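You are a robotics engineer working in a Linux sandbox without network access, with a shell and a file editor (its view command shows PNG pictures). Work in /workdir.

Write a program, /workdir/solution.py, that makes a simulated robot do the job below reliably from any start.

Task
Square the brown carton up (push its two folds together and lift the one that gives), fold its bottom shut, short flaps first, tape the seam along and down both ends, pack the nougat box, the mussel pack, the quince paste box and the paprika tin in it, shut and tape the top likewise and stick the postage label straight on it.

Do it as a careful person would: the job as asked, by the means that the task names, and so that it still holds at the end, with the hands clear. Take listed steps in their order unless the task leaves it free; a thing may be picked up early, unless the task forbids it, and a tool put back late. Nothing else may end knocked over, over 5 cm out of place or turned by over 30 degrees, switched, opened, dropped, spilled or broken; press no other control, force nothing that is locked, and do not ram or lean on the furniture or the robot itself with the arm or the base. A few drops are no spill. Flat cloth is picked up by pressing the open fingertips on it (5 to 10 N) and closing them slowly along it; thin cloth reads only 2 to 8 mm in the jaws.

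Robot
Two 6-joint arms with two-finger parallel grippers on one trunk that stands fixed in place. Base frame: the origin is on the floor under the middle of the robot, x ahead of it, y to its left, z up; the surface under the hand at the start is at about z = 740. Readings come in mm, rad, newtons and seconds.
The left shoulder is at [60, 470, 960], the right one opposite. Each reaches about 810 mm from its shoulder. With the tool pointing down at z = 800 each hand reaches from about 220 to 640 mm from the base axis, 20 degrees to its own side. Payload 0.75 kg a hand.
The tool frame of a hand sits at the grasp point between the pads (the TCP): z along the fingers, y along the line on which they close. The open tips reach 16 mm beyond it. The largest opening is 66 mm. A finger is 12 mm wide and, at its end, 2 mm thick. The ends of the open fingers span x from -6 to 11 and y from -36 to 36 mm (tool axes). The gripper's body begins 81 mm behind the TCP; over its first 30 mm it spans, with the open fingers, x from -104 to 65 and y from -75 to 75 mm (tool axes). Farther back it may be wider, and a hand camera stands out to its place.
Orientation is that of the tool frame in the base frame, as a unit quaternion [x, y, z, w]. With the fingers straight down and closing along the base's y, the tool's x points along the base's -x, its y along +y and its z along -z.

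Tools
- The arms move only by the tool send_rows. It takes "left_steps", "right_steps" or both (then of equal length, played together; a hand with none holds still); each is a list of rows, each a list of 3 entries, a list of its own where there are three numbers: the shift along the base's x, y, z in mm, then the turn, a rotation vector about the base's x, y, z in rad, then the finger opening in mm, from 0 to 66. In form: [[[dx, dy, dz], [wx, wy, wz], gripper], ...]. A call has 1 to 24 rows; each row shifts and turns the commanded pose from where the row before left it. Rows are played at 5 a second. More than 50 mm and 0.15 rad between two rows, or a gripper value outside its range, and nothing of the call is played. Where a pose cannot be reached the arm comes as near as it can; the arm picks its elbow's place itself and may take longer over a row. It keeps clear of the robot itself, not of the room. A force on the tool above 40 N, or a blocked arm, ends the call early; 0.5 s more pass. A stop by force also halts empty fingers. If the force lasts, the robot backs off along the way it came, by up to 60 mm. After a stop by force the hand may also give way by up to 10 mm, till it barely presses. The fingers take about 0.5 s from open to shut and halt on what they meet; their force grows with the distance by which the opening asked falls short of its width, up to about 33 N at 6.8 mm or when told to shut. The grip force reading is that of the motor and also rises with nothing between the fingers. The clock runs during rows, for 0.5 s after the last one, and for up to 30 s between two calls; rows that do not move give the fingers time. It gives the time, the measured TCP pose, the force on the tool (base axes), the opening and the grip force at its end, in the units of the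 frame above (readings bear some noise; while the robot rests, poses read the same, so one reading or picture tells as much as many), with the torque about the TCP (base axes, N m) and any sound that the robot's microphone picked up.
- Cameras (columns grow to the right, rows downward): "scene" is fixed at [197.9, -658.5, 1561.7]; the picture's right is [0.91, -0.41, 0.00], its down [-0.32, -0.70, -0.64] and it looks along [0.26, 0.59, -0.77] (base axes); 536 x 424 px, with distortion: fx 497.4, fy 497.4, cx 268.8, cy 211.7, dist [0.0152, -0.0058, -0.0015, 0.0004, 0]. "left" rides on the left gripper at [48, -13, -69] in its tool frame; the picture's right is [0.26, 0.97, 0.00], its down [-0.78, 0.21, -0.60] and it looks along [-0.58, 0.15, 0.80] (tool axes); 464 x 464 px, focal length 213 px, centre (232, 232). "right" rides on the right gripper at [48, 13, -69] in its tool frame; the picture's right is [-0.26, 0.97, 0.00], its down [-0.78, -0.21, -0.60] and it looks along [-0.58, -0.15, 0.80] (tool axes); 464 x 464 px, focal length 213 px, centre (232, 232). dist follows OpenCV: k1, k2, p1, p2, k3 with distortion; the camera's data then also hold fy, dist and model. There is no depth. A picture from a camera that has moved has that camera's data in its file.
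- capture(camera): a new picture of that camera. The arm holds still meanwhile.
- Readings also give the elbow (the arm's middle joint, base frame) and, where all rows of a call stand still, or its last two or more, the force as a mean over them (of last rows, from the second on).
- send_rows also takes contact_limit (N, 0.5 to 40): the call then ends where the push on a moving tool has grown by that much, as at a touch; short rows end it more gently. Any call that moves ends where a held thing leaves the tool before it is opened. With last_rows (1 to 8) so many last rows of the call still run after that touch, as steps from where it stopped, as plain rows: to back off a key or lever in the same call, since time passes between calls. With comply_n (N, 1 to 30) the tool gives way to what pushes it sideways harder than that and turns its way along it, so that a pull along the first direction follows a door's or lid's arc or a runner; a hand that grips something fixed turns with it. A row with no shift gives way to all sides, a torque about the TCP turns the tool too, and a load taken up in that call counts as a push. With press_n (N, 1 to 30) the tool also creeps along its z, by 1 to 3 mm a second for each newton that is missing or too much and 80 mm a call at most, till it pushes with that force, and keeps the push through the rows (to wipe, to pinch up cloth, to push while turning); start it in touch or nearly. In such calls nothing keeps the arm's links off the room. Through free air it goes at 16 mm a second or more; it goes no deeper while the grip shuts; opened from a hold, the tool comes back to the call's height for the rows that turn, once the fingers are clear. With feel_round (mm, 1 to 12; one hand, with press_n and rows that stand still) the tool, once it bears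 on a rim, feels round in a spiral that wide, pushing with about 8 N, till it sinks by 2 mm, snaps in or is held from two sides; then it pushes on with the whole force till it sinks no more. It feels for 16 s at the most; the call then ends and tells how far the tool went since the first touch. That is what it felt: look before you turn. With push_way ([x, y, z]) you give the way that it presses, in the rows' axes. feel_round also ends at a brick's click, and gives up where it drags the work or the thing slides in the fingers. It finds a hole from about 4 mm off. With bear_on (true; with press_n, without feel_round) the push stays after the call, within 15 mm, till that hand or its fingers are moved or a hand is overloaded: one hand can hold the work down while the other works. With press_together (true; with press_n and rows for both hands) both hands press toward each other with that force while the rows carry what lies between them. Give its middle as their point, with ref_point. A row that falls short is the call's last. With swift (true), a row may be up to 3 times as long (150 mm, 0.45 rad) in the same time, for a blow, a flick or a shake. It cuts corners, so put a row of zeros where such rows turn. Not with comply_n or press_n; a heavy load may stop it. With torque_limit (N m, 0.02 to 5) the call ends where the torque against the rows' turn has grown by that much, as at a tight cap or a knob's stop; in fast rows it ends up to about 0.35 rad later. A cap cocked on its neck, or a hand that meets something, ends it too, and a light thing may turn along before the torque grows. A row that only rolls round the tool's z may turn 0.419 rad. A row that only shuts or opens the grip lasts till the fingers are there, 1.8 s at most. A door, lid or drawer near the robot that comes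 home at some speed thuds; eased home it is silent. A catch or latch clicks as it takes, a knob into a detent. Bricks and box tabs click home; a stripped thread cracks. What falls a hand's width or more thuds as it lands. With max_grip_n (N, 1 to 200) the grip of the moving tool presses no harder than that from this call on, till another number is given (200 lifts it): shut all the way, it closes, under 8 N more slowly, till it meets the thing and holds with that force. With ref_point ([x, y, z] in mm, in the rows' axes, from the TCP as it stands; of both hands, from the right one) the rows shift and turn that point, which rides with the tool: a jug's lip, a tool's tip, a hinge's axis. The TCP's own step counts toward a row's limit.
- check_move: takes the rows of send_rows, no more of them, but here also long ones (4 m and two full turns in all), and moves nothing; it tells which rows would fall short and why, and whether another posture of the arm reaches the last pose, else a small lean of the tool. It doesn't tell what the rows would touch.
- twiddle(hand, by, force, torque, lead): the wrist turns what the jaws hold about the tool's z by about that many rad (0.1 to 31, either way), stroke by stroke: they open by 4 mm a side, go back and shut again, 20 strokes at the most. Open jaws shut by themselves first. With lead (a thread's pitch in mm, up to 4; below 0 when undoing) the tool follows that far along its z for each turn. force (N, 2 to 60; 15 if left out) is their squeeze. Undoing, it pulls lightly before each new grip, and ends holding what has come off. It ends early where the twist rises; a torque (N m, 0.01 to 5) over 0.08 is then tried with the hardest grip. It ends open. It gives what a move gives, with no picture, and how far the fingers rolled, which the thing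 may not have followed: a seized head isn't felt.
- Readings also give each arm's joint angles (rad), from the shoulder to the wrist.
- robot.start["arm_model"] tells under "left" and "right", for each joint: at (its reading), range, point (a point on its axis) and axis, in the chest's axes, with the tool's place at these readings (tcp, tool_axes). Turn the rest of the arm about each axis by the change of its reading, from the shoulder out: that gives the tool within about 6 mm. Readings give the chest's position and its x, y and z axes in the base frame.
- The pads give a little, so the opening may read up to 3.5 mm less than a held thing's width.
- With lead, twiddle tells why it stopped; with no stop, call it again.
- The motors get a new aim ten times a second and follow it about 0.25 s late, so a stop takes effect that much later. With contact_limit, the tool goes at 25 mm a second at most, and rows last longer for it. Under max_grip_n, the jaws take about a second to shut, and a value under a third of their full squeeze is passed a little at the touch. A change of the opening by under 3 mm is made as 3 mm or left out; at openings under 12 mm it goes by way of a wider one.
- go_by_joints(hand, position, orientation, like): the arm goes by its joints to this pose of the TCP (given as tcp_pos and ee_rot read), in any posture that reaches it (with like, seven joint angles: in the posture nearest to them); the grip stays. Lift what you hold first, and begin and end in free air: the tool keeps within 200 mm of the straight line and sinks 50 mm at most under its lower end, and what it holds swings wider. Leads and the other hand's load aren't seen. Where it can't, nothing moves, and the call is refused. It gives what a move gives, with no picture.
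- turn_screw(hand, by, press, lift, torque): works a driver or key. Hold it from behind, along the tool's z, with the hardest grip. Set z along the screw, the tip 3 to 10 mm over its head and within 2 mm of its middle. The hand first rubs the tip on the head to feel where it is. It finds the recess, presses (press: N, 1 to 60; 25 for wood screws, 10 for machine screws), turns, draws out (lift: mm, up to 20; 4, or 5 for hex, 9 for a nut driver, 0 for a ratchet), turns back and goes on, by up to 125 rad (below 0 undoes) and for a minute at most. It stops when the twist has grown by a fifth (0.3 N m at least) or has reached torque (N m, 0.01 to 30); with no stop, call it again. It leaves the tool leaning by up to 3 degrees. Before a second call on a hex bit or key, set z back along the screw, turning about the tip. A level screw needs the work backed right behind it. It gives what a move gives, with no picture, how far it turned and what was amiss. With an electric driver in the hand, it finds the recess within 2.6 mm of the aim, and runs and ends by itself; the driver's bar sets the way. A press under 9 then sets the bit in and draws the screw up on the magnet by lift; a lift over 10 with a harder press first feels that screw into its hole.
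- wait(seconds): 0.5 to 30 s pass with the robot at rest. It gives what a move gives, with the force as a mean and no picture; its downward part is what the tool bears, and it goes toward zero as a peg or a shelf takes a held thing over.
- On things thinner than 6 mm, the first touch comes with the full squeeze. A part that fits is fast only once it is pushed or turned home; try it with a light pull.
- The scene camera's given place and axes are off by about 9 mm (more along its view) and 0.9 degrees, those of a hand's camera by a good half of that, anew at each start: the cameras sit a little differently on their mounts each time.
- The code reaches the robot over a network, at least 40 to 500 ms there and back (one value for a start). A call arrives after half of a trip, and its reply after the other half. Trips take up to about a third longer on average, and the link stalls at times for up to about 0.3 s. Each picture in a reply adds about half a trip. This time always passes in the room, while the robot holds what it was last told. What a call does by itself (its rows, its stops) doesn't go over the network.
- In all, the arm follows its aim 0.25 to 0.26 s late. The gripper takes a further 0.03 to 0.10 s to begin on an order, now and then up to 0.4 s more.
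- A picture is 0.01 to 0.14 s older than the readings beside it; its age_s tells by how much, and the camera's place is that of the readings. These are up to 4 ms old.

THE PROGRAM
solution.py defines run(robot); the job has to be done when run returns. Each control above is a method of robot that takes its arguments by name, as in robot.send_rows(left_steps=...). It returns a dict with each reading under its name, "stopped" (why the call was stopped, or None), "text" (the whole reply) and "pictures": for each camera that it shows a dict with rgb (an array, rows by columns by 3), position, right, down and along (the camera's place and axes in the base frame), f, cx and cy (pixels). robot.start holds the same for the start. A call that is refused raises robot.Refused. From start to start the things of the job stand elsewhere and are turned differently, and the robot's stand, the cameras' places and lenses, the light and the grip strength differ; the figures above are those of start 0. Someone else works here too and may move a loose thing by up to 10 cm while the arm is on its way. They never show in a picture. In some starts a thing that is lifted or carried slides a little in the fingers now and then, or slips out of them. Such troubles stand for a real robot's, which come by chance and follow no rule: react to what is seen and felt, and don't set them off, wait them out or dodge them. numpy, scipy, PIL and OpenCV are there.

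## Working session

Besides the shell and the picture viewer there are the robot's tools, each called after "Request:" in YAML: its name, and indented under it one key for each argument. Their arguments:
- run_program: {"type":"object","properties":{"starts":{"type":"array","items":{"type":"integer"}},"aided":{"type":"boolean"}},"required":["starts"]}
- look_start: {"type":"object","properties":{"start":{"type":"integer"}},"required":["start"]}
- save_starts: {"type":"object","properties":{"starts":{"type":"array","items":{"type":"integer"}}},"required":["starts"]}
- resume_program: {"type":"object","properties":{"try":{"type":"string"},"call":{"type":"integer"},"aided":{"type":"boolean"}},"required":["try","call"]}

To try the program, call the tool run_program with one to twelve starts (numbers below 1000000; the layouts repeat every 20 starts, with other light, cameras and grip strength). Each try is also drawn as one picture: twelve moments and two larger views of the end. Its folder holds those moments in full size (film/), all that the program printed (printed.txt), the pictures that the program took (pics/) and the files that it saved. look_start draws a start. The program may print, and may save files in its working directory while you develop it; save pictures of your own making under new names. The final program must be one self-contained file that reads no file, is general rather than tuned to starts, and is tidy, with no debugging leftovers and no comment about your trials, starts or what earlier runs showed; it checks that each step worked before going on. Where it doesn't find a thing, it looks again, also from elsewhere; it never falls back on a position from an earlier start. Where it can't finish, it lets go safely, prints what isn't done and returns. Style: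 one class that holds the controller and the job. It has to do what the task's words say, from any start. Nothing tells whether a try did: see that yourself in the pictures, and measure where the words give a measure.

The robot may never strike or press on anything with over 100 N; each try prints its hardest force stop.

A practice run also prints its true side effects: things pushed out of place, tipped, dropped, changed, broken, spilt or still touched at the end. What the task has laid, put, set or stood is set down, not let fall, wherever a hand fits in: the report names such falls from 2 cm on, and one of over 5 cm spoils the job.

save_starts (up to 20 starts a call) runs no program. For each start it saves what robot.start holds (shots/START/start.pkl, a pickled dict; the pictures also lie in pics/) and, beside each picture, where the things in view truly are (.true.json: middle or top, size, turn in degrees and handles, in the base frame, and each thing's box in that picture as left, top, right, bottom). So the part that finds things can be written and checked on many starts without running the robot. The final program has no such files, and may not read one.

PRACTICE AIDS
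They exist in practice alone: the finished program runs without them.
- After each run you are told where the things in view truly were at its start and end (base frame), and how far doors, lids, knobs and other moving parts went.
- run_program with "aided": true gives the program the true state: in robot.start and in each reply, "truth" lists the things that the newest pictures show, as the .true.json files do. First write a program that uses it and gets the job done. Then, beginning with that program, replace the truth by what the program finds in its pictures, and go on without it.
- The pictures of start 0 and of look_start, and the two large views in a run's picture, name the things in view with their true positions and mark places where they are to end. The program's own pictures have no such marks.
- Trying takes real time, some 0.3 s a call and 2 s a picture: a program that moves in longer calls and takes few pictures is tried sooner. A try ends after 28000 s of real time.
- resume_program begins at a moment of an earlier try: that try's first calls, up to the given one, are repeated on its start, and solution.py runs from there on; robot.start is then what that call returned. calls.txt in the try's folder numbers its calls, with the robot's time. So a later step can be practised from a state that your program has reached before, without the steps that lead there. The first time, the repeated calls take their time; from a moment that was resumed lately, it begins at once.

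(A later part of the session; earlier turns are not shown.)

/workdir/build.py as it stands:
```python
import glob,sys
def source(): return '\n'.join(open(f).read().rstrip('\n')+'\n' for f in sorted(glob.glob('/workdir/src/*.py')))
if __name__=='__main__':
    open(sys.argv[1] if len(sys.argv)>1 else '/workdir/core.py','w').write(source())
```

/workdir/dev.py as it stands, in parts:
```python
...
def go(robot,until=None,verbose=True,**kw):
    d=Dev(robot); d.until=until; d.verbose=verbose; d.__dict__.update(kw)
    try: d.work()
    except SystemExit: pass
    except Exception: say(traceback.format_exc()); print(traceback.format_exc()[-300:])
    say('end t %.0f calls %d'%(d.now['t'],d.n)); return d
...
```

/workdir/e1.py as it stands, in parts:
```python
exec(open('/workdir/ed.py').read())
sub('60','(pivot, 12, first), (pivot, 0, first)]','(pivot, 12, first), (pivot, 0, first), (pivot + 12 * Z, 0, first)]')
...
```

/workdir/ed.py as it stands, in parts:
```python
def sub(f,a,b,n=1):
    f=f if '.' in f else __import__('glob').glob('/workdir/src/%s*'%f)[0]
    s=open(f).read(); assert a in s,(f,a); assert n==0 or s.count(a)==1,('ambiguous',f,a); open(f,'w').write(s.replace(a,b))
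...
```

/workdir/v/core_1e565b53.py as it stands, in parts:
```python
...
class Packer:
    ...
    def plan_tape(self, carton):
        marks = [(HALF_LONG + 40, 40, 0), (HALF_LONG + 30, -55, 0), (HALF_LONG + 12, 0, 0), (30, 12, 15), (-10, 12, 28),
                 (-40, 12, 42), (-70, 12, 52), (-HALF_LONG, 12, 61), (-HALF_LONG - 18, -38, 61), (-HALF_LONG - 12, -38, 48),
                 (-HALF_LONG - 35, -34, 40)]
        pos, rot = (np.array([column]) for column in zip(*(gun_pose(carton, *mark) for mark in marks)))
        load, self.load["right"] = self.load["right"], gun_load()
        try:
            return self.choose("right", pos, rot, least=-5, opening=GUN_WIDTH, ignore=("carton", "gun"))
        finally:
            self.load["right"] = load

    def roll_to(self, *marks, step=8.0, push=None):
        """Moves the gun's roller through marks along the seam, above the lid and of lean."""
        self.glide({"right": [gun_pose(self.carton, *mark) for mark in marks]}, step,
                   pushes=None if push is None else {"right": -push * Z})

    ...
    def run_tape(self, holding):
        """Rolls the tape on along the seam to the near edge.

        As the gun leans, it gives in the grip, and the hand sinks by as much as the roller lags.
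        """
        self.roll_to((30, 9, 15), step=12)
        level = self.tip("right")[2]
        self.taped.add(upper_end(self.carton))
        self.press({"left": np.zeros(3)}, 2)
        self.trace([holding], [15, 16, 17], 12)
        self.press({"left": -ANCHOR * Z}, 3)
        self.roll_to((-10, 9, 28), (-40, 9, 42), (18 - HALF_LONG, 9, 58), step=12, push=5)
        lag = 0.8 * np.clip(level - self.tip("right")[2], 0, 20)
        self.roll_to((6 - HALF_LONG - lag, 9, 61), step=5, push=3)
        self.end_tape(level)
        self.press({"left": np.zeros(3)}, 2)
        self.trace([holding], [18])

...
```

```bash
cd /workdir && cat src/20_motion.py; cat dev.py; cat stub_dev.py; cat solution.py
```

```text
class Packer:
    """The arms' controller, the eyes and the job."""

    def __init__(self, robot):
        self.robot = robot
        self.now = robot.start
        self.rng = np.random.default_rng(0)
        self.offset = {h: np.zeros(6) for h in SIDE}
        self.grip = {h: OPEN for h in SIDE}
        self.load = {h: np.zeros((0, 4)) for h in SIDE}
        self.point = {h: TIP for h in SIDE}
        self.aim, self.slip, self.trim, self.push, self.sent = {}, {}, {}, {}, {}
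        for hand in SIDE:
            self.restart(hand)
        self.table, self.table_edge = TABLE, 0.0
        self.body = [box((0, 0, 724), (360, 1400, 200))] + [box(shoulder(h) - 100 * Z, (200, 200, 120), corner=100) for h in SIDE]
        self.world = {"stand": box((0, 0, 730), (350, 1400, 200))}
        self.errors = {camera: np.zeros(12) for camera in CAMERAS}
        self.mount, self.white, self.things, self.held, self.homes = {}, {}, {}, {}, {}
        self.troubles = RuntimeError, robot.Refused
        self.carton, self.doubted, self.taped, self.sealed = None, None, set(), set()
        self.passed, self.parked, self.inside = set(), set(), {}
        self.heard, self.daring, self.firmer, self.fold_heights = "", 0, 0, (7, 10, 5.5, 8.5)

    # ------------------------------------------------------------------ readings

    def call(self, name, **arguments):
        reply = getattr(self.robot, name)(**arguments)
        if "t" in reply:
            self.now = reply
            self.heard += str(reply.get("heard", ""))
        return reply

    def reading(self, hand):
        """The joint angles as read, freed of their noise by the steadier reading of the tool's pose."""
        rough = np.delete(np.array(self.now[hand + "_joint angles"], float), 2)
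        fine = inverse(hand, *self.read_pose(hand), rough[4] < 0)
        return fine if np.abs(fine - rough).max() < 0.02 else rough

    def read_pose(self, hand):
        return (np.array(self.now[hand + "_tcp_pos"], float),
                Rotation.from_quat(self.now[hand + "_ee_rot"]).as_matrix())

    def joints(self, hand):
        return self.reading(hand) + self.offset[hand]

    def pose(self, hand):
        """Where the tool is."""
        return forward(hand, self.joints(hand))

    def goal(self, hand):
        """Where the tool was last told to be."""
        return forward(hand, self.aim[hand] + self.offset[hand])

    def tip(self, hand):
        """Where the point that the hand works with is."""
        pos, rot = self.pose(hand)
        return pos + rot @ self.point[hand]

    def gap(self, hand):
        return self.now[hand + "_finger_gap"]

    def emptied(self):
        """The hands whose fingers have shut on nothing where they held a thing; a label is too thin to tell."""
        return [hand for hand, name in self.held.items() if name != "label" and self.gap(hand) < 10]

    def pushing(self):
        return tuple(hand for hand in SIDE if self.push[hand].any())

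    def restart(self, hand):
        """Takes the arm to be told to stay where it is, as it is after a stop."""
        self.aim[hand] = self.reading(hand)
        self.slip[hand], self.trim[hand], self.push[hand] = np.zeros(6), np.zeros(6), np.zeros(3)
        self.sent[hand] = forward(hand, self.aim[hand] - joint_drag(hand, self.aim[hand])[0])

    # ------------------------------------------------------------------ moving

    def command(self, hand, q):
        """Aims at true joint angles q and gives the angles to command for them."""
        aim = q - self.offset[hand]
        step = aim - self.aim[hand]
        sag, friction = joint_drag(hand, aim)
        self.slip[hand] = np.clip(self.slip[hand] + step / 0.001, -1, 1)
        self.trim[hand] = self.trim[hand] * np.exp(-np.abs(step) / 0.25)
        self.aim[hand] = aim
        give = joint_give(hand, q, self.push[hand], self.point[hand]) if self.push[hand].any() else 0
        return aim - sag + self.slip[hand] * friction + self.trim[hand] + give

    def follow(self, paths, grips=None, pushes=None, **options):
        """Plays joint paths (one row each entry) of one or both hands.

        On the way, the force that a hand pushes with changes evenly to the one in pushes, and stays.
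        """
        self.grip.update(grips or {})
        rows = {hand: [] for hand in paths}
        count = max(map(len, paths.values()))
        for i in range(count):
            for hand, force in (pushes or {}).items():
                self.push[hand] = self.push[hand] + (force - self.push[hand]) / (count - i)
            poses = {h: forward(h, self.command(h, path[min(i, len(path) - 1)])) for h, path in paths.items()}
            size = max(max(norm(pos - self.sent[h][0]) / 49, norm(rotvec(rot @ self.sent[h][1].T)) / 0.147)
                       for h, (pos, rot) in poses.items())
            for hand, pose in poses.items():
                for pos, rot in zip(*between(self.sent[hand], pose, int(size) + 1)):
                    shift = np.round(pos - self.sent[hand][0], 1)
                    swing = np.round(rotvec(rot @ self.sent[hand][1].T), 3)
                    self.sent[hand] = self.sent[hand][0] + shift, turn(swing) @ self.sent[hand][1]
                    rows[hand].append([shift.tolist(), swing.tolist(), float(self.grip[hand])])
        for first in range(0, len(rows[hand]), 24):
            reply = self.call("send_rows", **{h + "_steps": r[first:first + 24] for h, r in rows.items()}, **options)
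            short = [h for h in paths if any(key.startswith(h + " hand out of reach") for key in reply)]
            if reply["stopped"] or short:
                for hand in SIDE if reply["stopped"] else paths:
                    self.restart(hand)
                    if short:
                        self.by_joints(hand, self.joints(hand))
                raise RuntimeError(reply["stopped"] or f"the {short[0]} hand fell short")
            for hand in self.emptied():
                raise RuntimeError(f"the {self.held[hand]} has left the tool")

    def solve(self, hand, pos, rot):
        """The joint path for a row of tool poses, in the wrist's present posture."""
        path = inverse(hand, np.asarray(pos, float), rot, self.aim[hand][4] + self.offset[hand][4] < 0)
        if np.isnan(path).any():
            raise RuntimeError(f"the {hand} hand cannot reach")
        return path

    def glide(self, ways, step=25.0, **options):
        """Moves hands in step with each other along straight lines through their lists of poses."""
        last, paths = {hand: self.goal(hand) for hand in ways}, {hand: [] for hand in ways}
        for poses in zip(*ways.values()):
            poses = dict(zip(ways, poses))
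            count = max(max(norm(pos - last[h][0]) / step, norm(rotvec(rot @ last[h][1].T)) / 0.1, 1)
                        for h, (pos, rot) in poses.items())
            for hand, pose in poses.items():
                paths[hand] += list(self.solve(hand, *between(last[hand], pose, int(np.ceil(count - 1e-6)))))
            last = poses
        self.follow(paths, **options)

    def trace(self, strokes, marks, step=25.0, **options):
        """Moves hands through some waypoints of their strokes."""
        self.glide({s.hand: [(s.pos[j], s.rot[j]) for j in marks] for s in strokes}, step, **options)

    def shift(self, hand, *moves, step=25.0, **options):
        pos, rot = self.goal(hand)
        self.glide({hand: [(pos + move, rot) for move in np.cumsum(moves, 0)]}, step, **options)

    def press(self, pushes, rows=4):
        """Changes the forces that hands push with where they are."""
        self.follow({h: [self.aim[h] + self.offset[h]] * rows for h in pushes}, pushes=pushes)

    def set_grip(self, hand, opening, rows=3, **options):
        self.follow({hand: [self.aim[hand] + self.offset[hand]] * rows}, {hand: opening}, **options)

    def settle(self, *hands, tolerance=2.0):
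        """Nudges hands in free air until they stand where they were told to."""
        for _ in range(3):
            paths = {}
            for hand in hands:
                if norm(self.pose(hand)[0] - self.goal(hand)[0]) > tolerance:
                    error = self.reading(hand) - self.aim[hand]
                    error = np.where(np.abs(error) > vec(1.5, 1.5, 2, 4, 4, 6) / 1000, np.clip(error, -0.04, 0.04), 0)
                    way = np.where(error == 0, self.slip[hand], -np.sign(error))
                    # A joint that must turn back is led short, so that it does not overshoot.
                    short = 0.2 * (way - self.slip[hand]) * joint_drag(hand, self.aim[hand])[1]
                    self.trim[hand], self.slip[hand] = self.trim[hand] - error - short, way
                    paths[hand] = [self.aim[hand] + self.offset[hand]] * 2
            if not paths:
                return
            self.follow(paths)

    def held_up(self):
        """How far each hand stays above where it was told to be."""
        return vec(*(self.pose(hand)[0][2] - self.goal(hand)[0][2] for hand in SIDE))

    def sink(self, hands, by, **options):
        self.glide({hand: [(self.goal(hand)[0] - by * Z, self.goal(hand)[1])] for hand in hands}, 4, **options)

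    def touch_down(self):
        """Lowers each hand little by little until it rests on the table."""
        free = self.held_up()
        for _ in range(7):
            free = np.minimum(free, self.held_up())
            aloft = list(itertools.compress(SIDE, self.held_up() - free < 3.5))
            if aloft:
                self.sink(aloft, 2.5)

    # ------------------------------------------------------------------ planning

    def balls(self, hand, q, opening=None):
        """Centres and radii of balls that fill the arm, and how many of them (the first) may touch things."""
        fingers, body = hand_balls(hand, self.grip[hand] if opening is None else opening)
        local = np.vstack([self.load[hand], fingers, body])
        elbow, wrist, pos, rot = links(hand, q)
        part = np.linspace(0, 0.85, 6)[:, None]
        centres = np.concatenate([pos[..., None, :] + local[:, :3] @ np.swapaxes(rot, -1, -2),
                                  elbow[..., None, :] + part * (wrist - elbow)[..., None, :]], -2)
        return centres, np.r_[local[:, 3], np.full(6, 38.0)], len(local) - len(body)

    def clearance(self, hand, q, opening=None, touch=(), ignore=(), other=None):
        """How far the arm stays from everything at each of the joint vectors q.

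        The fingers and what they hold may meet the things named in touch. The other arm is taken
        to stand at the joint angles other, or where it is.
        """
        centres, radii, soft = self.balls(hand, q, opening)
        lowest, highest = centres.reshape(-1, 3).min(0) - 100, centres.reshape(-1, 3).max(0) + 100
        room = np.full(q.shape[:-1], 60.0)
        for name, b in self.world.items():
            span = np.abs(b.rot) @ b.half
            if name.startswith(tuple(ignore)) or (b.centre + span < lowest).any() or (b.centre - span > highest).any():
                continue
            first = soft if name.startswith(tuple(touch)) else 0
            room = np.minimum(room, (box_distance(b, centres[..., first:, :]) - radii[first:]).min(-1))
        if lowest[0] < 200 and "stand" not in ignore:
            # The robot refuses to come nearer to its own body, so that room counts threefold.
            room = np.minimum(room, 3 * (room_from(self.body, SHELL, *forward(hand, q - self.offset[hand])) - 6))
        if "arm" not in ignore:
            theirs, their_radii, _ = self.balls(OTHER[hand], self.joints(OTHER[hand]) if other is None else other)
            room = np.minimum(room, apart(centres, radii, theirs, their_radii) - 10)
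        return room

    def choose(self, hand, pos, rot, cost=0.0, want=20.0, least=3.0, leap=(), opening=OPEN, touch=(), ignore=(),
               beside=None):
        """Picks the best of several strokes, given as poses [option, waypoint].

        Gives a record with the option's index, its poses, its joint angles and its strain (lower is
        better). From the waypoints in leap, the arm will travel to the next by any way. Meanwhile,
        the other hand may go through the stroke beside.
        """
        pos, rot = np.broadcast_arrays(np.asarray(pos, float)[..., None], rot)
        pos, count, least = pos[..., 0], len(pos), least - self.daring
        q = np.concatenate([inverse(hand, pos, rot, flipped) for flipped in (False, True)])
        read = q - self.offset[hand]
        slack = np.minimum(read - LOW, HIGH - read).min((-1, -2))
        slack = np.minimum(slack, q[..., 2].min(-1) - ELBOW_BEND - 0.38 + self.daring / 100)
        slack = np.minimum(slack, np.abs(read[..., 4]).min(-1) - 0.15)
        steps = np.abs(np.diff(q, axis=1))
        jump = np.delete(steps, list(leap), 1).max((-1, -2), initial=0)
        way_there = 0.3 * np.abs(q[:, 0] - self.joints(hand)) @ JOINT_COST
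        score = (np.tile(cost + np.zeros(count), 2) + 10 * np.maximum(0.3 - slack, 0) + way_there
                 + 0.3 * steps[:, list(leap)].sum(1) @ JOINT_COST)
        order = [i for i in np.argsort(score) if slack[i] > 0.05 and jump[i] < 1.2 and score[i] < np.inf][:1200]
        best = None
        for first in range(0, len(order), 24):
            some = np.array(order[first:first + 24])
            if best and score[some[0]] > best.score:
                break
            room = self.clearance(hand, q[some], opening, touch, ignore + ("arm",)).min(-1)
            if beside and room.max() > least:
                mine, theirs = self.balls(hand, q[some], opening), self.balls(beside.hand, beside.q, beside.opening)
                for j in range(0, len(beside.q), len(beside.q) // 6 + 1):
                    room = np.minimum(room, apart(mine[0][:, j], mine[1], theirs[0][j], theirs[1]) - 5)
            total = np.where(room > least, score[some] + 0.4 * np.maximum(want - room, 0), np.inf)
            k = np.argmin(total)
            if total[k] < (best.score if best else np.inf):
                index = some[k] % count
                best = Record(hand=hand, index=index, q=q[some[k]], pos=pos[index].copy(), rot=rot[index],
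                              score=total[k], strain=total[k] - way_there[some[k]], opening=opening)
        if not best:
            raise RuntimeError(f"the {hand} hand cannot get there")
        return best

    def route(self, hand, start, end, margin=25.0, **contact):
        """Joint waypoints from start to end that keep clear of everything, by a margin if they can."""
        ends = np.array([start, end])
        end_points = forward(hand, ends)[0]
        end_room = np.minimum(self.clearance(hand, ends, **contact), 0.8 * margin) - 3

        def clear(q):
            away = norm(forward(hand, q)[0][:, None] - end_points) + 60 * norm((q[:, None] - ends)[..., 3:])
            return self.clearance(hand, q, **contact) > np.minimum(end_room + margin * away / 125, margin).min(-1)

        def passable(a, b):
            return clear(np.linspace(a, b, int(np.abs(b - a) @ JOINT_COST / 0.07) + 3)).all()
< truncated lines 277-364 >
...and, end, None, pace)
            self.set_grip(hand, grip)
            return
        for tries_left in (2, 1, 0):
            waypoints = self.route(hand, self.aim[hand] + self.offset[hand], end, opening=max(grip, self.grip[hand]))
            try:
                self.pass_through(hand, waypoints, {hand: grip}, pace)
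                return
            except RuntimeError as stop:
                if not tries_left or "left the tool" in str(stop):
                    raise

    def rest(self, hand):
        self.travel(hand, inverse(hand, vec(280, -520 * SIDE[hand], 1050), frame(-Z, x=-X)))

    def begin(self, *strokes, busy=(), pace=1.0):
        """Takes hands to the starts of their strokes; an arm that is in the way, and not busy, makes room."""
        for stroke in strokes:
            other = OTHER[stroke.hand]
            way = stroke.q if len(strokes) == 1 else stroke.q[:1]
            if other not in busy and self.clearance(stroke.hand, way, ignore=tuple(self.world)).min() < 25:
                self.rest(other)
            self.travel(stroke.hand, stroke.q[0], None if stroke.hand in self.held else stroke.opening, pace)
            busy += (stroke.hand,)
import sys, glob, pickle, time, traceback, os, copy
sys.path.insert(0,'/workdir')
import build
_src=build.source(); _core='/workdir/v/core_%x.py'%(__import__('zlib').crc32(_src.encode()))
if not os.path.exists(_core): open(_core,'w').write(_src)
exec(compile(_src,_core,'exec'))
np.set_printoptions(suppress=True,precision=2,linewidth=200)
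_log=None
def say(*a):
    global _log
    if _log is None: _log=open('log.txt','w')
    print(*a,file=_log,flush=True)
I=lambda v:' '.join('%.0f'%x for x in np.ravel(v))
def carton_truth(truth,old=None):
    T={t['name'].replace('brown carton ',''):t for t in truth}
    ths=[T[n]['now'] if n[0] in 'lr' else 180-T[n]['now'] for n in T if n.endswith(' wall')]
    if not ths and old is None: return None
    th=ths[0] if ths else old.angle; e=vec(np.cos(np.radians(th)),0,np.sin(np.radians(th))); m=vec(e[2],0,-e[0])
    C={'front':-72.5*e-1.85*Z,'back':72.5*e+1.85*Z,'left':-105*X-1.85*m,'right':105*X+1.85*m}
    P,Q=[],[]
    for n,t in T.items():
        w=n.split()
        if n=='brown carton': P.append(C['front']);Q.append(t['centre'])
        elif n.endswith(' wall'): P.append(C[w[0]]);Q.append(t['centre'])
        elif n.endswith(' flap'): P.append(C[w[0]]+Y*(48.5 if w[0] in('front','back') else 45)*(1 if w[1]=='top' else -1));Q.append(t['pivot'])
    P,Q=np.array(P),np.array(Q,float)
    if len(P)<3: return None
    R=Rotation.align_vectors(Q-Q.mean(0),P-P.mean(0))[0].as_matrix(); c=Q.mean(0)-R@P.mean(0)
    F=np.zeros((2,4)) if old is None else old.flaps.copy(); seen=np.zeros((2,4),bool)
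    for n,t in T.items():
        if n.endswith(' flap'): ij=int(n.split()[1]=='top'),'frbl'.index(n[0]); F[ij]=t['now']; seen[ij]=True
    return Record(pos=c,rot=R,angle=th,flaps=F,seen=seen,res=np.abs(P@R.T+c-Q).max())
TN={'label':'postage label','gun':'red tape gun'}
def kstr(k): return 'c %s yaw %.1f up %s th %.0f fl %s | %s'%(I(k.pos),heading(k.rot[:,0]),I(k.rot[2]*100),k.angle,I(k.flaps[0]),I(k.flaps[1]))
def slim(v): return changed(v,tone=None,edges=None,clear=np.packbits(v.clear>0.5))
def fat(v,white):
    v=changed(v,clear=np.unpackbits(v.clear)[:v.rgb.shape[0]*v.rgb.shape[1]].reshape(v.rgb.shape[:2]).astype('f')); v.tone=(tones(v.rgb)-white[v.camera][0])*white[v.camera][1]; v.edges=edge_fields(v); return v
class Dev(Packer):
    verbose=False; depth=0
    def __init__(s,robot):
        s.n=0; s.truth={}; s.fresh=[]; s.T=np.eye(3),np.zeros(3); s.done=[]; s.k=None; s.npic=0
        Packer.__init__(s,robot); st=robot.start
        if st['t']>0:
            for f in sorted(glob.glob('/workdir/runs/*/ck_%.2f.pkl'%st['t']))[::-1]:
                d=pickle.load(open(f,'rb'))
                if all(np.allclose(d['now'][h+'_tcp_pos'],st[h+'_tcp_pos'],atol=.5) for h in SIDE):
                    d.pop('now'); s.__dict__.update(d); s.sealed=set(s.sealed); s.taped|=s.sealed; s.fix(); say('loaded',f); break
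            else: print('NO CHECKPOINT'); raise SystemExit
    def fix(s):
        s.passed=set(s.passed)
        if isinstance(s.inside,list):
            k=s.carton; s.inside={n:box((s.world['carton with '+n].centre-k.pos)@k.rot,2*s.world['carton with '+n].half,k.rot.T@s.world['carton with '+n].rot) for n in s.inside}
    def ck(s,name=''):
        s.call('wait',seconds=.5)
        d={k:v for k,v in s.__dict__.items() if k not in('robot','troubles','verbose','depth','until')}
        pickle.dump(d,open('ck_%.2f.pkl'%s.now['t'],'wb')); say('CK',name,'call',s.n,'t %.0f'%s.now['t'])
    def call(s,name,**kw):
        try: r=Packer.call(s,name,**kw)
        except s.robot.Refused as e: say('  REFUSED',name,e); raise
        s.n+=1
        if name=='capture':
            s.fresh=[t for t in s.fresh if t['t']>s.now['t']-25]+[dict(t,t=s.now['t']) for t in r.get('truth',[])]
            for t in r.get('truth',[]): s.truth[t['name']]=t
        if r.get('stopped'): say('  [%d] STOPPED'%s.n,r['stopped'][:140])
        for k in r:
            if 'out of reach' in k or ('heard' in k and str(r[k]).replace('rip','').strip(', ')): say('  [%d] !'%s.n,k[:30],r[k])
        return r
    def rep(s,*hs,tag=''):
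        out=[]
        for h in hs:
            p,R=s.pose(h); pc,Rc=s.goal(h)
            out.append(f"{h[0]} {I(p)} e {I(p-pc)} F {I(s.now[h+'_force'])}"+(f" gap {s.gap(h)}" if s.grip[h]<66 else ''))
        say(f"    [{s.n}]",tag,' | '.join(out),str(s.now.get('heard','')))
    def follow(s,paths,*a,**k):
        Packer.follow(s,paths,*a,**k)
        if s.verbose and sys._getframe(1).f_code.co_name not in('pass_through','settle'): s.rep(*paths,tag=where())
    def mine(s,p): return s.T[0]@vec(*p)+s.T[1]
    def true_carton(s):
        last=max([t['t'] for t in s.fresh]+[0]); k=carton_truth([t for t in s.fresh if t['t']>=last-12],s.k)
        if k is None: return None
        s.k=k; return changed(k,pos=s.mine(k.pos),rot=s.T[0]@k.rot)
    def state(s,tag=''):
        s.call('capture',camera='scene'); k=s.true_carton(); say('    ',tag,'true',k and kstr(k)); return k
    def centre(s,n):
        t=s.things[n]; return t.place[:3]+(t.shape.boxes[0].centre if n in GOODS else 0)
    def align(s):
        ns=[n for n in s.things if TN.get(n,n) in s.truth]; k=carton_truth(list(s.truth.values()))
        if not ns: return
        P=np.array([s.truth[TN.get(n,n)]['centre'] for n in ns]+[k.pos]); Q=np.array([s.centre(n) for n in ns]+[s.carton.pos])
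        R=Rotation.align_vectors((Q-Q.mean(0))*[1,1,0],(P-P.mean(0))*[1,1,0])[0].as_matrix(); t=Q.mean(0)-R@P.mean(0); t[2]=s.table-TABLE; s.T=R,t
        say('frame: yaw %.1f shift at centre'%heading(R[:,0]),I(s.mine((400,-150,740))-(400,-150,740)),'res',[I(r) for r in P@R.T+t-Q],'edge %.0f'%s.table_edge,[n for n in('leaflet','basin') if n not in s.world])
    def map_table(s,views):
        Packer.map_table(s,views); s.align(); say('offsets',[np.degrees(s.offset[h]) for h in SIDE],kstr(s.carton))
    def match_carton(s,guesses,views,**f):
        t0=time.process_time(); k=Packer.match_carton(s,guesses,views,**f); t=s.true_carton()
        pickle.dump(dict(guesses=guesses,views=[slim(v) for v in views],f=f,white=s.white,true=t,fit=k,table=s.table,world=s.world),open('fit_%04d.pkl'%s.n,'wb'))
        say('   [%d] fit %.2f'%(s.n,k.score),kstr(k),'(%s, %.0f s)'%(''.join(v.camera[0] for v in views),time.process_time()-t0))
        if t: say('         true   ',kstr(t),' err',I(k.pos-t.pos),'%.1f'%wrap(heading(k.rot[:,0])-heading(t.rot[:,0]),360))
        return k
    def place_flat(s,fit):
        Packer.place_flat(s,fit); t=s.true_carton(); say('   flat e %.2f c %.2f'%(fit.edge,fit.colour),kstr(s.carton),'| true',t and kstr(t))
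    def spot(s,n,views,*a):
        old=s.things[n]; r=Packer.spot(s,n,views,*a); t=s.truth.get(TN.get(n,n)); f=refine(s.things[n].shape,s.things[n].place,views,first=3)
        pickle.dump(dict(name=n,thing=old,views=[slim(v) for v in views],white=s.white,true=t and dict(t,mine=s.mine(t['centre'])),table=s.table,world=s.world),open('spot_%04d.pkl'%s.n,'wb'))
        say('   [%d] spot'%s.n,n,'moved',r and '%.1f'%r,'e %.2f c %.2f'%(f.edge,f.colour),I(s.things[n].place),*(['err',I(s.centre(n)-s.mine(t['centre'])),'%.1f'%wrap(s.things[n].place[3]-t['yaw']-heading(s.T[0][:,0]),90),'tilt',t['tilt']] if t else [])); return r
    def move_good(s,n,plan,place): say('   move',n,I(s.things[n].place),'->',I(place)); return Packer.move_good(s,n,plan,place)
    def tape_cover(s):
        r=Packer.tape_cover(s); say('   tape cover',np.array(r)); return r
    def best_place(s,plan,usual,spread):
        t0=time.process_time(); pl,l=Packer.best_place(s,plan,usual,spread); k=put_at(s.carton,*pl)
        say('  place',I(k.pos[:2]),'%.0f'%wrap(heading(k.rot[:,0]),180),'strain %.1f'%l,'now',I(s.carton.pos[:2]),'%.0f'%wrap(heading(s.carton.rot[:,0]),180),'strain %.1f'%s.strain(plan,s.carton),'(%.0f s)'%(time.process_time()-t0)); return pl,l
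    def attempt(s,step,*a):
        name=step.__name__+' '+' '.join(str(x) if not isinstance(x,Record) else I(x.pos[:2]) for x in a)
        s.ck(name)
        if getattr(s,'until',None) and s.until(s,name): raise SystemExit
        def logged(*a):
            try: step(*a)
            except s.troubles as e: s.fails=getattr(s,'fails',0)+1; say('  FAILED',name,':',e,'@',' < '.join('%s:%d'%(f.name,f.lineno) for f in traceback.extract_tb(e.__traceback__)[::-1][:5] if 'core' in f.filename)); raise
        logged.__name__=step.__name__
        return Packer.attempt(s,logged,*a)
    def steps(s):
        def wrapped(n,f):
            def g():
                say('==',n,'t %.0f'%s.now['t'])
                try: f()
                except s.troubles as e: say('GAVE UP',e,'@',' < '.join('%s:%d'%(f.name,f.lineno) for f in traceback.extract_tb(e.__traceback__)[::-1][:6] if 'core' in f.filename)); raise
                s.done.append(n)
            return g
        return {n:wrapped(n,f) for n,f in Packer.steps(s).items() if n not in s.done}
def where():
    f=sys._getframe(1)
    while f and f.f_code.co_name in('follow','glide','trace','shift','press','set_grip','roll_to','where'): f=f.f_back
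    return '%s:%d'%(f.f_code.co_name,f.f_lineno)
def why(d,h,q,opening=None,touch=(),ignore=()):
    c,r,soft=d.balls(h,q,opening); out=[]
    for n,b in d.world.items():
        if n.startswith(tuple(ignore)): continue
        f=soft if n.startswith(tuple(touch)) else 0; D=box_distance(b,c[...,f:,:])-r[f:]; j,m=np.unravel_index(D.argmin(),D.shape)
        p,R=forward(h,q[j]); out.append((D.min(),n,j,I((c[j,m+f]-p)@R)))
    return '; '.join('%s %.0f @%d (%s)'%(n,x,j,l) for x,n,j,l in sorted(out)[:2])
def go(robot,until=None,verbose=True,**kw):
    d=Dev(robot); d.until=until; d.verbose=verbose; d.__dict__.update(kw)
    try: d.work()
    except SystemExit: pass
    except Exception: say(traceback.format_exc()); print(traceback.format_exc()[-300:])
    say('end t %.0f calls %d'%(d.now['t'],d.n)); return d
def choose_dev(s,hand,pos,rot,cost=0.0,want=20.0,least=3.0,leap=(),opening=OPEN,touch=(),ignore=(),beside=None):
    st=[];f=sys._getframe(1)
    while f and len(st)<8: st.append(f.f_code.co_name); f=f.f_back
    talk=getattr(s,'talk',True) and not set(st)&{'strain','way_to_stand','reach_toward','best_spot','peek','easiest'} and st[3:4]!=['pack_good'] or getattr(s,'talk',0)==2
    try: b=Packer.choose(s,hand,pos,rot,cost,want,least,leap,opening,touch,ignore,beside)
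    except RuntimeError:
        if talk:
            try: b=Packer.choose(s,hand,pos,rot,cost,want,-200,leap,opening,touch,ignore); say('   no option',hand,sys._getframe(1).f_code.co_name,why(s,hand,b.q,opening,touch,ignore))
            except RuntimeError:
                P,R=np.broadcast_arrays(np.asarray(pos,float)[...,None],rot); q=np.concatenate([inverse(hand,P[...,0],R,f) for f in(0,1)]); r=q-s.offset[hand]
                say('   no option',hand,sys._getframe(1).f_code.co_name,'of',len(q),'reach',(q[...,2]>ELBOW_BEND+.43).sum(0),'limits',((np.minimum(r-LOW,HIGH-r).min(-1)>.05)&(np.abs(r[...,4])>.2)&(q[...,2]>ELBOW_BEND+.43)).sum(0))
        raise
    if talk and s.clearance(hand,b.q,opening,touch,ignore+('arm',)).min()<min(want,10)-5: say('   tight',hand,sys._getframe(1).f_code.co_name,why(s,hand,b.q,opening,touch,ignore))
    return b
Dev.choose=choose_dev
def roll_dev(d,*marks,**k):
    if not getattr(d,'probing',True) or not hasattr(d.robot,'capture'): return Packer.roll_to(d,*marks,**k)
    v=d.verbose; d.verbose=False; n=len(d.heard)
    try: Packer.roll_to(d,*marks,**k)
    finally: d.verbose=v
    top,ahead,left=lid(d.carton); F=np.column_stack([ahead,left,Z]); h=''.join(w[0] for w in d.heard[n:].replace('rip','rip ').replace('snap','snap ').replace(',','').split()).upper()
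    line='%-12s enc %s gap %.1f'%(I(marks[-1]),I((d.tip('right')-top)@F),d.gap('right'))
    if marks[-1][2]>45 or marks[-1][1]<-35 or marks[-1][0]==30:
        t={x['name']:x for x in d.call('capture',camera='scene').get('truth',[])}.get('red tape gun')
        if t and d.k:
            top2,a2,l2=lid(changed(d.k,pos=d.mine(d.k.pos),rot=d.T[0]@d.k.rot)); F2=np.column_stack([a2,l2,Z]); c=(d.mine(t['centre'])-top2)@F2; w=unit(c-(d.mine(t['handles'][0])-top2)@F2)
            side=unit(np.cross(w,-Y)); side=side*np.sign(np.cross(w,side)@-Y); x=np.cos(.185)*w-np.sin(.185)*side; y=np.sin(.185)*w+np.cos(.185)*side
            line+=' | true %s lean %.0f tilt %s G %.0f'%(I(c+141.5*x-50.5*y),np.degrees(np.arctan2(x[0],-x[2])),t['tilt'],d.now['right_grasp_force'])
    say('    [%d] roll'%d.n,line,h)
Dev.roll_to=roll_dev
exec(open('/workdir/dev.py').read())
def run(robot): go(robot,probing=False,until=lambda s,n:getattr(s,'fails',0)>=5 or s.now['t']>2400)
exec(open('/workdir/dev.py').read())
def rest(self):
    level=self.level
    self.roll_to((-10, 9, 28), (-40, 9, 40), (18 - HALF_LONG, 9, 50), step=12, push=9); self.call('capture',camera='left')
    lag = 0.8 * np.clip(level - self.tip("right")[2], 0, 30)
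    self.roll_to((8 - HALF_LONG - lag, 9, 52), step=5); self.call('capture',camera='left')
    self.end_tape(level)
    self.press({"left": np.zeros(3)}, 2)
    self.trace([self.holding], [18])
    top,ahead,left=lid(self.carton)
    self.peek("left", top - HALF_LONG * ahead, heading(-ahead + 0.7 * left), 40, 200)
    raise SystemExit
def run_tape(self, holding):
    self.roll_to((30, 9, 15), step=12)
    level = self.tip("right")[2]
    self.taped.add(upper_end(self.carton))
    self.press({"left": np.zeros(3)}, 2)
    self.trace([holding], [15, 16, 17], 12)
    self.press({"left": -ANCHOR * Z}, 3)
    self.holding,self.level=holding,level
    rest(self)
Dev.run_tape=run_tape
def run(robot):
    d=Dev(robot); d.probing=True
    try:
        rest(d) if hasattr(d,'holding') else d.work()
    except SystemExit: pass
    except Exception: say(traceback.format_exc())
```

```bash
cd /workdir && cat src/40_places.py && cat ckl.py && cat tp.py && cat lp.sh && ls runs | tail -30
```

```text
    # ------------------------------------------------------------------ finding room for the carton

    def room_for(self, points):
        """How far sets of points stay from the other things, and from hanging too far over the table's edge."""
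        room = np.where(points[..., 2] < self.table + 15, points[..., 0] - self.table_edge + 40, 100)
        for name, b in self.world.items():
            if not name.startswith(("carton", "table")):
                room = np.minimum(room, box_distance(b, points))
        return room.min(-1)

    def strain(self, plan, carton):
        """How hard it would be to carry out a plan with the carton there."""
        room = self.room_for(carton_points(carton))
        self.imagine(carton)
        try:
            return sum(stroke.strain for stroke in plan(carton)) + 0.2 * max(25 - room, 0) if room > -3 else np.inf
        except RuntimeError:
            return np.inf
        finally:
            self.imagine(self.carton)

    def best_place(self, plan, usual, spread):
        """The carton at the place (x, y, yaw) that suits a plan best, here or about the usual one, and the strain there."""
        points = carton_points(put_at(self.carton, 0, 0, 0))
        here = vec(*self.carton.pos[:2], usual[2] + wrap(heading(self.carton.rot[:, 0]) - usual[2], 180))
        best, least, spread = here, self.strain(plan, self.carton), vec(*spread)
        for turn_of_search in range(12):
            wide = np.isinf(least) or not turn_of_search
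            places = self.rng.normal(size=(900, 3)) * spread * np.linspace(0, 1, 900)[:, None] ** 0.25
            places += np.array([usual, usual, here] * 300) if wide else best
            room = self.room_for(placed(points, np.insert(places, 2, 0, axis=1)))
            for place in places[room > 3][:40 if wide else 16]:
                strain = self.strain(plan, put_at(self.carton, *place))
                if strain < least:
                    best, least = place, strain
            self.daring = min(self.daring + 3 * (np.isinf(least) and turn_of_search > 5), 9)
            spread = spread * (1 if np.isinf(least) else 0.6)
            if spread[1] < 8:
                break
        if np.isinf(least):
            raise RuntimeError("there is no room to work on the carton")
        return best, least

    def bring(self, plan, move, usual, spread=(35, 60, 10), slack=2.5):
        """Moves the carton until it stands well for a plan."""
        place, least = self.best_place(plan, usual, spread)
        for attempt in range(7):
            if self.strain(plan, self.carton) < least + slack + attempt:
                return
            self.attempt(move, put_at(self.carton, *place))

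    def reach_toward(self, plan, target):
        """Plans to move the carton to a target, or else as near as it can go; gives where to, and the strokes."""
        def to_go(carton):
            return norm(carton.pos - target.pos) + 150 * norm(rotvec(carton.rot @ target.rot.T))

        def room(carton):
            return min(self.room_for(carton_points(on_the_way(self.carton, carton, part))) for part in (0.25, 0.5, 0.75, 1))

        stops = [on_the_way(self.carton, target, part) for part in (1, 0.75, 0.5, 0.3)]
        stops += [put_at(stop, *vec(*stop.pos[:2], heading(stop.rot[:, 0])) + self.rng.normal(size=3) * (25, 25, 5))
                  for stop in stops * 12]
        least = min(room(self.carton), 2) - 2
        for there in sorted(stops, key=to_go):
            if to_go(there) < 0.85 * to_go(self.carton) and room(there) > least:
                with suppress(RuntimeError):
                    return there, plan(self.carton, there)
        raise RuntimeError("the carton cannot be moved there")

    def plan_drag(self, carton, target, hands=SIDE):
        """A fingertip of each hand presses on top of the carton; the right one alone can shift it, but not turn it."""
        strokes, tops = [], [top_spots(on_the_way(carton, target, part)) for part in (0, 0, 0, 1 / 3, 2 / 3, 1, 1)]
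        off = tops[0] - tops[0].mean(0)
        cost = (norm(off).max() - norm(off)) / 60 if len(hands) > 1 else norm(off)
        for hand in hands:
            rot, tilt, _, _ = tool_options([5, 18, 28, 37, 46], heading(carton.pos - shoulder(hand)) + np.arange(-80, 81, 20))
            i, k = grid(np.arange(len(rot)), np.arange(len(off)))
            pos = np.stack([touching(top[k] + z * Z, Z, rot[i]) for top, z in zip(tops, (50, 8, 0, 0, 0, 0, 60))], 1)
            strokes.append(self.choose(hand, pos, rot[i, None], tilt[i] / 15 + cost[k], 15, opening=0,
                                       touch=("table", "carton", "board"), beside=strokes and strokes[0]))
            taken = off[k[strokes[-1].index]]
            cost = np.where(norm(off - taken) > 100, norm(off + taken) / 50, np.inf)
        return strokes

    def drag(self, target):
        """Slides the flat or the shut carton over the table under the fingertips.

        The left fingers lean far and hold poorly, so step by step the carton is turned about them and then shifted.
        """
        try:
            there, strokes = self.reach_toward(self.plan_drag, target)
        except RuntimeError:
            there, strokes = self.reach_toward(lambda *ends: self.plan_drag(*ends, ["right"]),
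                                               changed(target, rot=self.carton.rot))
        hands = [stroke.hand for stroke in strokes]
        self.set_about(*strokes)
        self.trace(strokes, [1])
        self.settle(*hands)
        self.trace(strokes, [2], 3, pushes=dict.fromkeys(hands, -(11 if self.inside else 5) * Z))
        self.glide({s.hand: [(s.pos[j] + strokes[0].pos[i] - strokes[0].pos[j], s.rot[j]) for j in (3, 4, 5) for i in (j - 1, j)]
                    for s in strokes}, 8)
        self.believe(there)
        self.press(dict.fromkeys(hands, np.zeros(3)), 2)
        self.trace(strokes, [6])
        if there.angle < 20:
            self.see_anyhow(there)
        else:
            self.see_carton()

    def plan_carry(self, carton, target):
        end, poses, costs = upper_end(carton), [], []
        side, skew, roll = grid([-40, -20, 0, 20, 40], [-45, -30, -15, 0, 15, 30, 45], [0, 180])
        for index in (FRONT, BACK):
            path = []
            for part, lift, back in ((0, 0, 40), (0, 0, 0), (0, 6, 0), (0.33, 6, 0), (0.67, 6, 0), (1, 6, 0), (1, 0, 0),
                                     (1, 0, 45)):
                f = flap(on_the_way(carton, target, part), end, index)
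                rot = astride(f, skew, roll)
                pos = f.hinge + f.way * (FLAP - 12) + f.out * BOARD / 2 + np.outer(side, f.along)
                path.append((pos + lift * Z - back * rot[..., 2], rot))
            poses.append(stacked(path))
            costs.append(crowding("right", *path[1], carton) + np.abs(skew) / 30 + np.abs(side) / 30)
        pos, rot = map(np.concatenate, zip(*poses))
        return self.choose("right", pos, rot, np.concatenate(costs), opening=36, ignore=("carton",))

    def carry(self, target):
        """Moves the open carton by one of its long flaps."""
        there, stroke = self.reach_toward(self.plan_carry, target)
        self.set_about(stroke)
        self.trace([stroke], [1], 15)
        self.pinch_flap()
        self.trace([stroke], range(2, 7), 15)
        self.believe(there)
        self.set_grip("right", 36)
        self.trace([stroke], [7])
        self.see_carton(loose=[upper_end(there)], shear=10 * (there.flaps[BOTTOM].max() < 60))
exec(open('/workdir/dev.py').read())
_log=sys.stdout
class Fake:
    class Refused(Exception): pass
    def __init__(s): s.start=pickle.load(open('/workdir/shots/0/start.pkl','rb'))
def ck(run,name,which=0):
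    L=[l for l in open(glob.glob('/workdir/runs/%s*/log.txt'%run)[0]) if l.startswith('CK '+name)][which]; t=float(L.split()[-1])
    f=min(glob.glob('/workdir/runs/%s*/ck_*.pkl'%run),key=lambda f:abs(float(f.split('ck_')[1][:-4])-t))
    d=Dev(Fake()); d.__dict__.update(pickle.load(open(f,'rb'))); return d
"""tp.py near|far|both RUNS: the close looks at the tape"""
import glob,os,sys,json,numpy as np,cv2
from mont import mont
out=[]
for r in sys.argv[2:]:
  for d in sorted(glob.glob('/workdir/runs/'+r)):
    fs=sorted(glob.glob(d+'/pics/*.json'),key=lambda f:int(os.path.basename(f).split('_')[0]))
    J=[json.load(open(f)) for f in fs]; N=[int(os.path.basename(f).split('_')[0]) for f in fs]
    for i in range(3,len(fs)-1):
        if 'right' in fs[i] and 'right' in fs[i+1] and 'scene' in fs[i-1] and N[i+1]-N[i]<12 and all(900<J[k]['position'][2]<1110 for k in (i,i+1)) and 150<J[i]['position'][0]-J[i+1]['position'][0] and J[i]['along'][0]<0:
            for k in {'near':[i+1],'far':[i],'both':[i,i+1]}[sys.argv[1]]:
                im=cv2.imread(fs[k][:-4]+'png')[40:300,80:380].copy()
                cv2.putText(im,'%s %d'%(d.split('/')[-1].replace('start',''),N[k]),(3,14),0,0.5,(0,255,255),1); out.append(im)
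print(len(out)); mont(out,'/workdir/v/m.png',6,1)
#!/bin/bash
# lp.sh RUN...: roll lines after mid, and the last three left pictures
for r in "$@"; do echo == $r; grep -E "roll |CK|Error|STOP" runs/$r*/log.txt | tail -${N:-11} | cut -c1-110; done
python3 - "$@" <<'PY'
import glob,os,sys
from mont import mont
n=lambda f:int(os.path.basename(f).split('_')[0])
mont([f for r in sys.argv[1:] for f in sorted(glob.glob('/workdir/runs/%s*/pics/*left.png'%r),key=n)[-3:]],'/workdir/v/m.png',3 if len(sys.argv)<3 else 6,0.7)
PY
114_start171
114_start174
114_start175
114_start176
114_start179
115_start167
116_start165
117_start165
118_start167
119_start167
120_start165
121_start167
122_start200
122_start202
122_start203
122_start205
122_start207
122_start211
122_start214
122_start216
123_start202
123_start205
123_start214
124_start214
125_start214
126_start205
127_start202
128_start205
129_start214
130_start205
```

```bash
cd /workdir && grep -n "def gun_pose" -A25 src/1*.py; cat runs/130*/log.txt | cut -c1-200 | tail -40
```

```text
src/15_carton.py:201:def gun_pose(carton, along, above, lean):
src/15_carton.py-202-    """The tool pose that has the gun's roller at a place over the seam, with the gun leaning back by lean."""
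src/15_carton.py-203-    top, ahead, left = lid(carton)
src/15_carton.py-204-    rot = spin(-left, float(lean)) @ np.column_stack([-Z, ahead, -left])
src/15_carton.py-205-    return top + along * ahead + above * Z + rot @ (GUN_GRIP - ROLLER), rot @ gun_hold()
loaded /workdir/runs/123_start205/ck_520.70.pkl
== shutting and taping its bottom t 521
  place 334 -199 -21 strain 7.4 now 352 -192 -24 strain 8.5 (22 s)
CK seal  call 243 t 544
   [249] fit 0.42 c 354 -192 862 yaw -25.1 up -0 -100 0 th 88 fl 3 90 -3 90 | 0 0 0 0 (lrs, 0 s)
         true    c 353 -191 861 yaw -24.4 up 0 -100 -0 th 87 fl 0 88 -1 92 | 0 -0 1 -1  err 1 -1 0 -0.7
   [258] fit 0.31 c 350 -183 862 yaw -27.4 up -0 -100 0 th 90 fl 90 90 90 90 | 0 0 0 0 (rs, 1 s)
         true    c 352 -185 861 yaw -26.7 up -0 -100 0 th 88 fl 90 91 87 90 | 1 -0 0 -1  err -2 2 0 -0.7
   [261] fit 0.40 c 351 -184 862 yaw -27.4 up -0 -100 0 th 90 fl 90 90 90 90 | 0 0 0 0 (rsrs, 1 s)
         true    c 352 -185 861 yaw -26.7 up -0 -100 0 th 88 fl 90 91 87 90 | 1 -0 0 -1  err -2 2 0 -0.7
   tight right plan_gun stand 3 @1 (-95 15 -133); gun handle 8 @2 (-45 0 -120)
   [263] spot gun moved 3.3 e 0.63 c 0.47 403 -577 777 358 err -1 -1 0 -0.9 tilt 0
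   tight right plan_gun stand 2 @1 (-95 15 -133); gun handle 8 @2 (-45 -0 -120)
    [274] roll 139 -49 0    enc 138 -6 -62 gap 21.9 | true 133 10 -61 lean -0 tilt 94 G 20 
    [278] roll 89 -41 0     enc 106 -6 -45 gap 23.2 | true 121 8 -47 lean 9 tilt 94 G 20 R
    [279] roll 89 16 2      enc 99 -7 7 gap 23.6 RR
    [280] roll 87 24 4      enc 86 -2 17 gap 21.9 
    [281] roll 82 24 6      enc 80 -3 17 gap 21.9 
    [282] roll 81 9 8       enc 79 0 13 gap 21.9 R
    [284] roll 30 9 15      enc 36 -1 13 gap 21.9 | true 33 7 12 lean 17 tilt 93 G 20 R
    [289] roll -91 9 50     enc -92 -5 -1 gap 23.4 | true -79 8 11 lean 57 tilt 90 G 20 RRR
    [292] roll -112 9 52    enc -115 -4 -2 gap 23.4 | true -102 8 11 lean 58 tilt 91 G 20 R
    [295] roll -127 22 61   enc -130 -5 12 gap 22.6 | true -141 4 -2 lean 56 tilt 91 G 20 
    [297] roll -127 16 61   enc -130 -5 6 gap 22.6 | true -140 4 -8 lean 56 tilt 91 G 20 
    [299] roll -101 16 61   enc -110 -2 5 gap 22.6 | true -121 1 -9 lean 55 tilt 92 G 20 R
    [301] roll -99 6 61     enc -107 -3 -7 gap 23.4 | true -122 -3 -26 lean 53 tilt 92 G 20 
    [302] roll -144 -30 40  enc -146 -5 -40 gap 23.6 
  [306] ! heard snap
```

```bash
cd /workdir && cp -r src old/src_130 && python3 - <<'EOF'
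exec(open('/workdir/ed.py').read())
sub('60','''        self.roll_to((-10, 9, 28), (-40, 9, 42), (18 - HALF_LONG, 9, 58), step=12, push=5)
        lag = 0.8 * np.clip(level - self.tip("right")[2], 0, 20)
        self.roll_to((6 - HALF_LONG - lag, 9, 61), step=5, push=3)
''','''        self.roll_to((-10, 9, 28), (-40, 9, 40), (18 - HALF_LONG, 9, 50), step=12, push=9)
        lag = 0.8 * np.clip(level - self.tip("right")[2], 0, 30)
        self.roll_to((8 - HALF_LONG - lag, 9, 52), step=5)
''')
sub('60','''                 (-40, 12, 42), (-70, 12, 52), (-HALF_LONG, 12, 61), (-HALF_LONG - 18, -38, 61), (-HALF_LONG - 12, -38, 48),
                 (-HALF_LONG - 35, -34, 40)]''','''                 (-40, 12, 40), (-70, 12, 46), (-HALF_LONG, 12, 52), (-HALF_LONG - 18, 15, 61), (-HALF_LONG - 18, -38, 61),
                 (-HALF_LONG - 12, -38, 48), (-HALF_LONG - 35, -34, 40)]''')
EOF
cat ed.py; grep CK runs/123_start202/log.txt runs/123_start214/log.txt runs/123_start205/log.txt | cut -c1-120
cat > solution.py <<'EOF'
exec(open('/workdir/dev.py').read())
def run(robot): go(robot,probing=True,until=lambda s,n:'roll_over' in n or 'drag' in n or getattr(s,'fails',0)>=2)
EOF
```

```text
def sub(f,a,b,n=1):
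    f=f if '.' in f else __import__('glob').glob('/workdir/src/%s*'%f)[0]
    s=open(f).read(); assert a in s,(f,a); assert n==0 or s.count(a)==1,('ambiguous',f,a); open(f,'w').write(s.replace(a,b))
def between_(f,a,b,new):
    f=f if '.' in f else __import__('glob').glob('/workdir/src/%s*'%f)[0]
    s=open(f).read(); i=s.index(a); j=s.index(b,i+1) if b else len(s); open(f,'w').write(s[:i]+new+s[j:])
runs/123_start202/log.txt:CK drag 469 -203 call 55 t 158
runs/123_start202/log.txt:CK open_up  call 75 t 189
runs/123_start202/log.txt:CK stand_up  call 108 t 246
runs/123_start202/log.txt:CK bend_square  call 125 t 278
runs/123_start202/log.txt:CK carry 358 -178 call 143 t 332
runs/123_start202/log.txt:CK crease 1 call 158 t 355
runs/123_start202/log.txt:CK crease 3 call 177 t 386
runs/123_start202/log.txt:CK seal  call 202 t 434
runs/123_start202/log.txt:CK drag 404 -169 call 282 t 589
runs/123_start214/log.txt:CK drag 421 -169 call 55 t 161
runs/123_start214/log.txt:CK open_up  call 73 t 195
runs/123_start214/log.txt:CK stand_up  call 102 t 248
runs/123_start214/log.txt:CK bend_square  call 118 t 278
runs/123_start214/log.txt:CK carry 354 -177 call 136 t 333
runs/123_start214/log.txt:CK crease 1 call 151 t 358
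runs/123_start214/log.txt:CK crease 3 call 171 t 392
runs/123_start214/log.txt:CK seal  call 192 t 435
runs/123_start214/log.txt:CK seal  call 279 t 594
runs/123_start205/log.txt:CK drag 363 -295 call 55 t 157
runs/123_start205/log.txt:CK open_up  call 78 t 192
runs/123_start205/log.txt:CK shove 462 -265 call 111 t 249
runs/123_start205/log.txt:CK stand_up  call 123 t 268
runs/123_start205/log.txt:CK carry 395 -247 call 140 t 306
runs/123_start205/log.txt:CK bend_square  call 157 t 338
runs/123_start205/log.txt:CK carry 355 -197 call 175 t 396
runs/123_start205/log.txt:CK crease 1 call 191 t 427
runs/123_start205/log.txt:CK crease 3 call 215 t 471
runs/123_start205/log.txt:CK seal  call 242 t 521
runs/123_start205/log.txt:CK drag 350 -195 call 326 t 685
```

Request:
resume_program:
  try: "123_start202"
  call: 202
  aided: true

```text
start 202: the program ran to its end; ended at 607 s after 83 calls; force stops 0; side effects: none; picture: runs/131_start202/film.png
truly, at the start (base frame, mm): brown carton middle [450.0, -105.0, 742.0], turned -74.0 degrees; nougat box middle [337.0, 97.0, 759.0], turned -7.0 degrees; brown carton inside top [410.0, -117.0, 816.0], turned -74.0 degrees; mussel pack middle [335.0, 184.0, 762.0], turned -12.0 degrees; quince paste box middle [474.0, 263.0, 766.0], turned -13.0 degrees; paprika tin middle [456.0, 145.0, 781.0], turned -3.0 degrees; postage label middle [353.0, 297.0, 823.0], turned -9.0 degrees; label feeder middle [357.0, 323.0, 785.0], turned -9.0 degrees; brown carton left bottom flap middle [363.0, -96.0, 748.0], turned to 0.0 degrees (shut 90.0, open 0.0); brown carton front bottom flap middle [369.0, -128.0, 742.0], turned to 0.0 degrees (shut 90.0, open 0.0); parcel board middle [391.0, 215.0, 744.0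], turned -9.0 degrees; brown carton left wall middle [441.0, -74.0, 748.0], turned to 2.0 degrees (shut 90.0, open 0.0); brown carton back bottom flap middle [409.0, -268.0, 751.0], turned to 0.0 degrees (shut 90.0, open 0.0); brown carton left top flap middle [519.0, -51.0, 748.0], turned to 0.0 degrees (shut 90.0, open 0.0); brown carton back wall middle [490.0, -244.0, 751.0], turned to 178.0 degrees (shut 90.0, open 0.0); brown carton front top flap middle [532.0, -81.0, 742.0], turned to 0.0 degrees (shut 90.0, open 0.0)
truly, at the end (base frame, mm): brown carton middle [346.0, -234.0, 861.0], turned -19.0 degrees; nougat box middle [337.0, 97.0, 759.0], turned -7.0 degrees; brown carton inside top [370.0, -164.0, 904.0], turned -19.0 degrees; mussel pack middle [335.0, 184.0, 762.0], turned -12.0 degrees; quince paste box middle [474.0, 263.0, 766.0], turned -13.0 degrees; paprika tin middle [456.0, 145.0, 781.0], turned -3.0 degrees; postage label middle [353.0, 297.0, 823.0], turned -9.0 degrees; brown carton left bottom flap middle [307.0, -143.0, 906.0], turned to 90.0 degrees (shut 90.0, open 0.0); brown carton left wall middle [273.0, -129.0, 861.0], turned to 87.4 degrees (shut 90.0, open 0.0); brown carton front bottom flap middle [358.0, -199.0, 909.0], turned to 90.3 degrees (shut 90.0, open 0.0); brown carton back bottom flap middle [389.0, -131.0, 909.0], turned to 90.2 degrees (shut 90.0, open 0.0); brown carton left top flap middle [273.0, -129.0, 780.0], turned to 0.0 degrees (shut 90.0, open 0.0); brown carton back wall middle [401.0, -96.0, 861.0], turned to 92.6 degrees (shut 90.0, open 0.0); brown carton right bottom flap middle [440.0, -187.0, 906.0], turned to 90.0 degrees (shut 90.0, open 0.0); brown carton front top flap middle [346.0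, -233.0, 776.0], turned to 0.8 degrees (shut 90.0, open 0.0); brown carton back top flap middle [401.0, -96.0, 776.0], turned to 0.6 degrees (shut 90.0, open 0.0)
truly, parts that move: brown carton left bottom flap turns from 90 (shut) to 0 (open) degrees: 0 at the start, 0 to 90.9 on the way, 90 at the end; brown carton front bottom flap turns from 90 (shut) to 0 (open) degrees: 0 at the start, 0 to 90.4 on the way, 90.3 at the end; brown carton left wall turns from 90 (shut) to 0 (open) degrees: 2 at the start, 2 to 87.4 on the way, 87.4 at the end; brown carton back bottom flap turns from 90 (shut) to 0 (open) degrees: 0 at the start, -1.4 to 90.3 on the way, 90.2 at the end; brown carton left top flap turns from 90 (shut) to 0 (open) degrees: 0 at the start, 0 to 0 on the way, 0 at the end; brown carton back wall turns from 90 (shut) to 0 (open) degrees: 178 at the start, 92.6 to 178 on the way, 92.6 at the end; brown carton front top flap turns from 90 (shut) to 0 (open) degrees: 0 at the start, 0 to 0.8 on the way, 0.8 at the end; brown carton right bottom flap turns from 90 (shut) to 0 (open) degrees: 88.6 at the start, 88.6 to 90.7 on the way, 90 at the end
```

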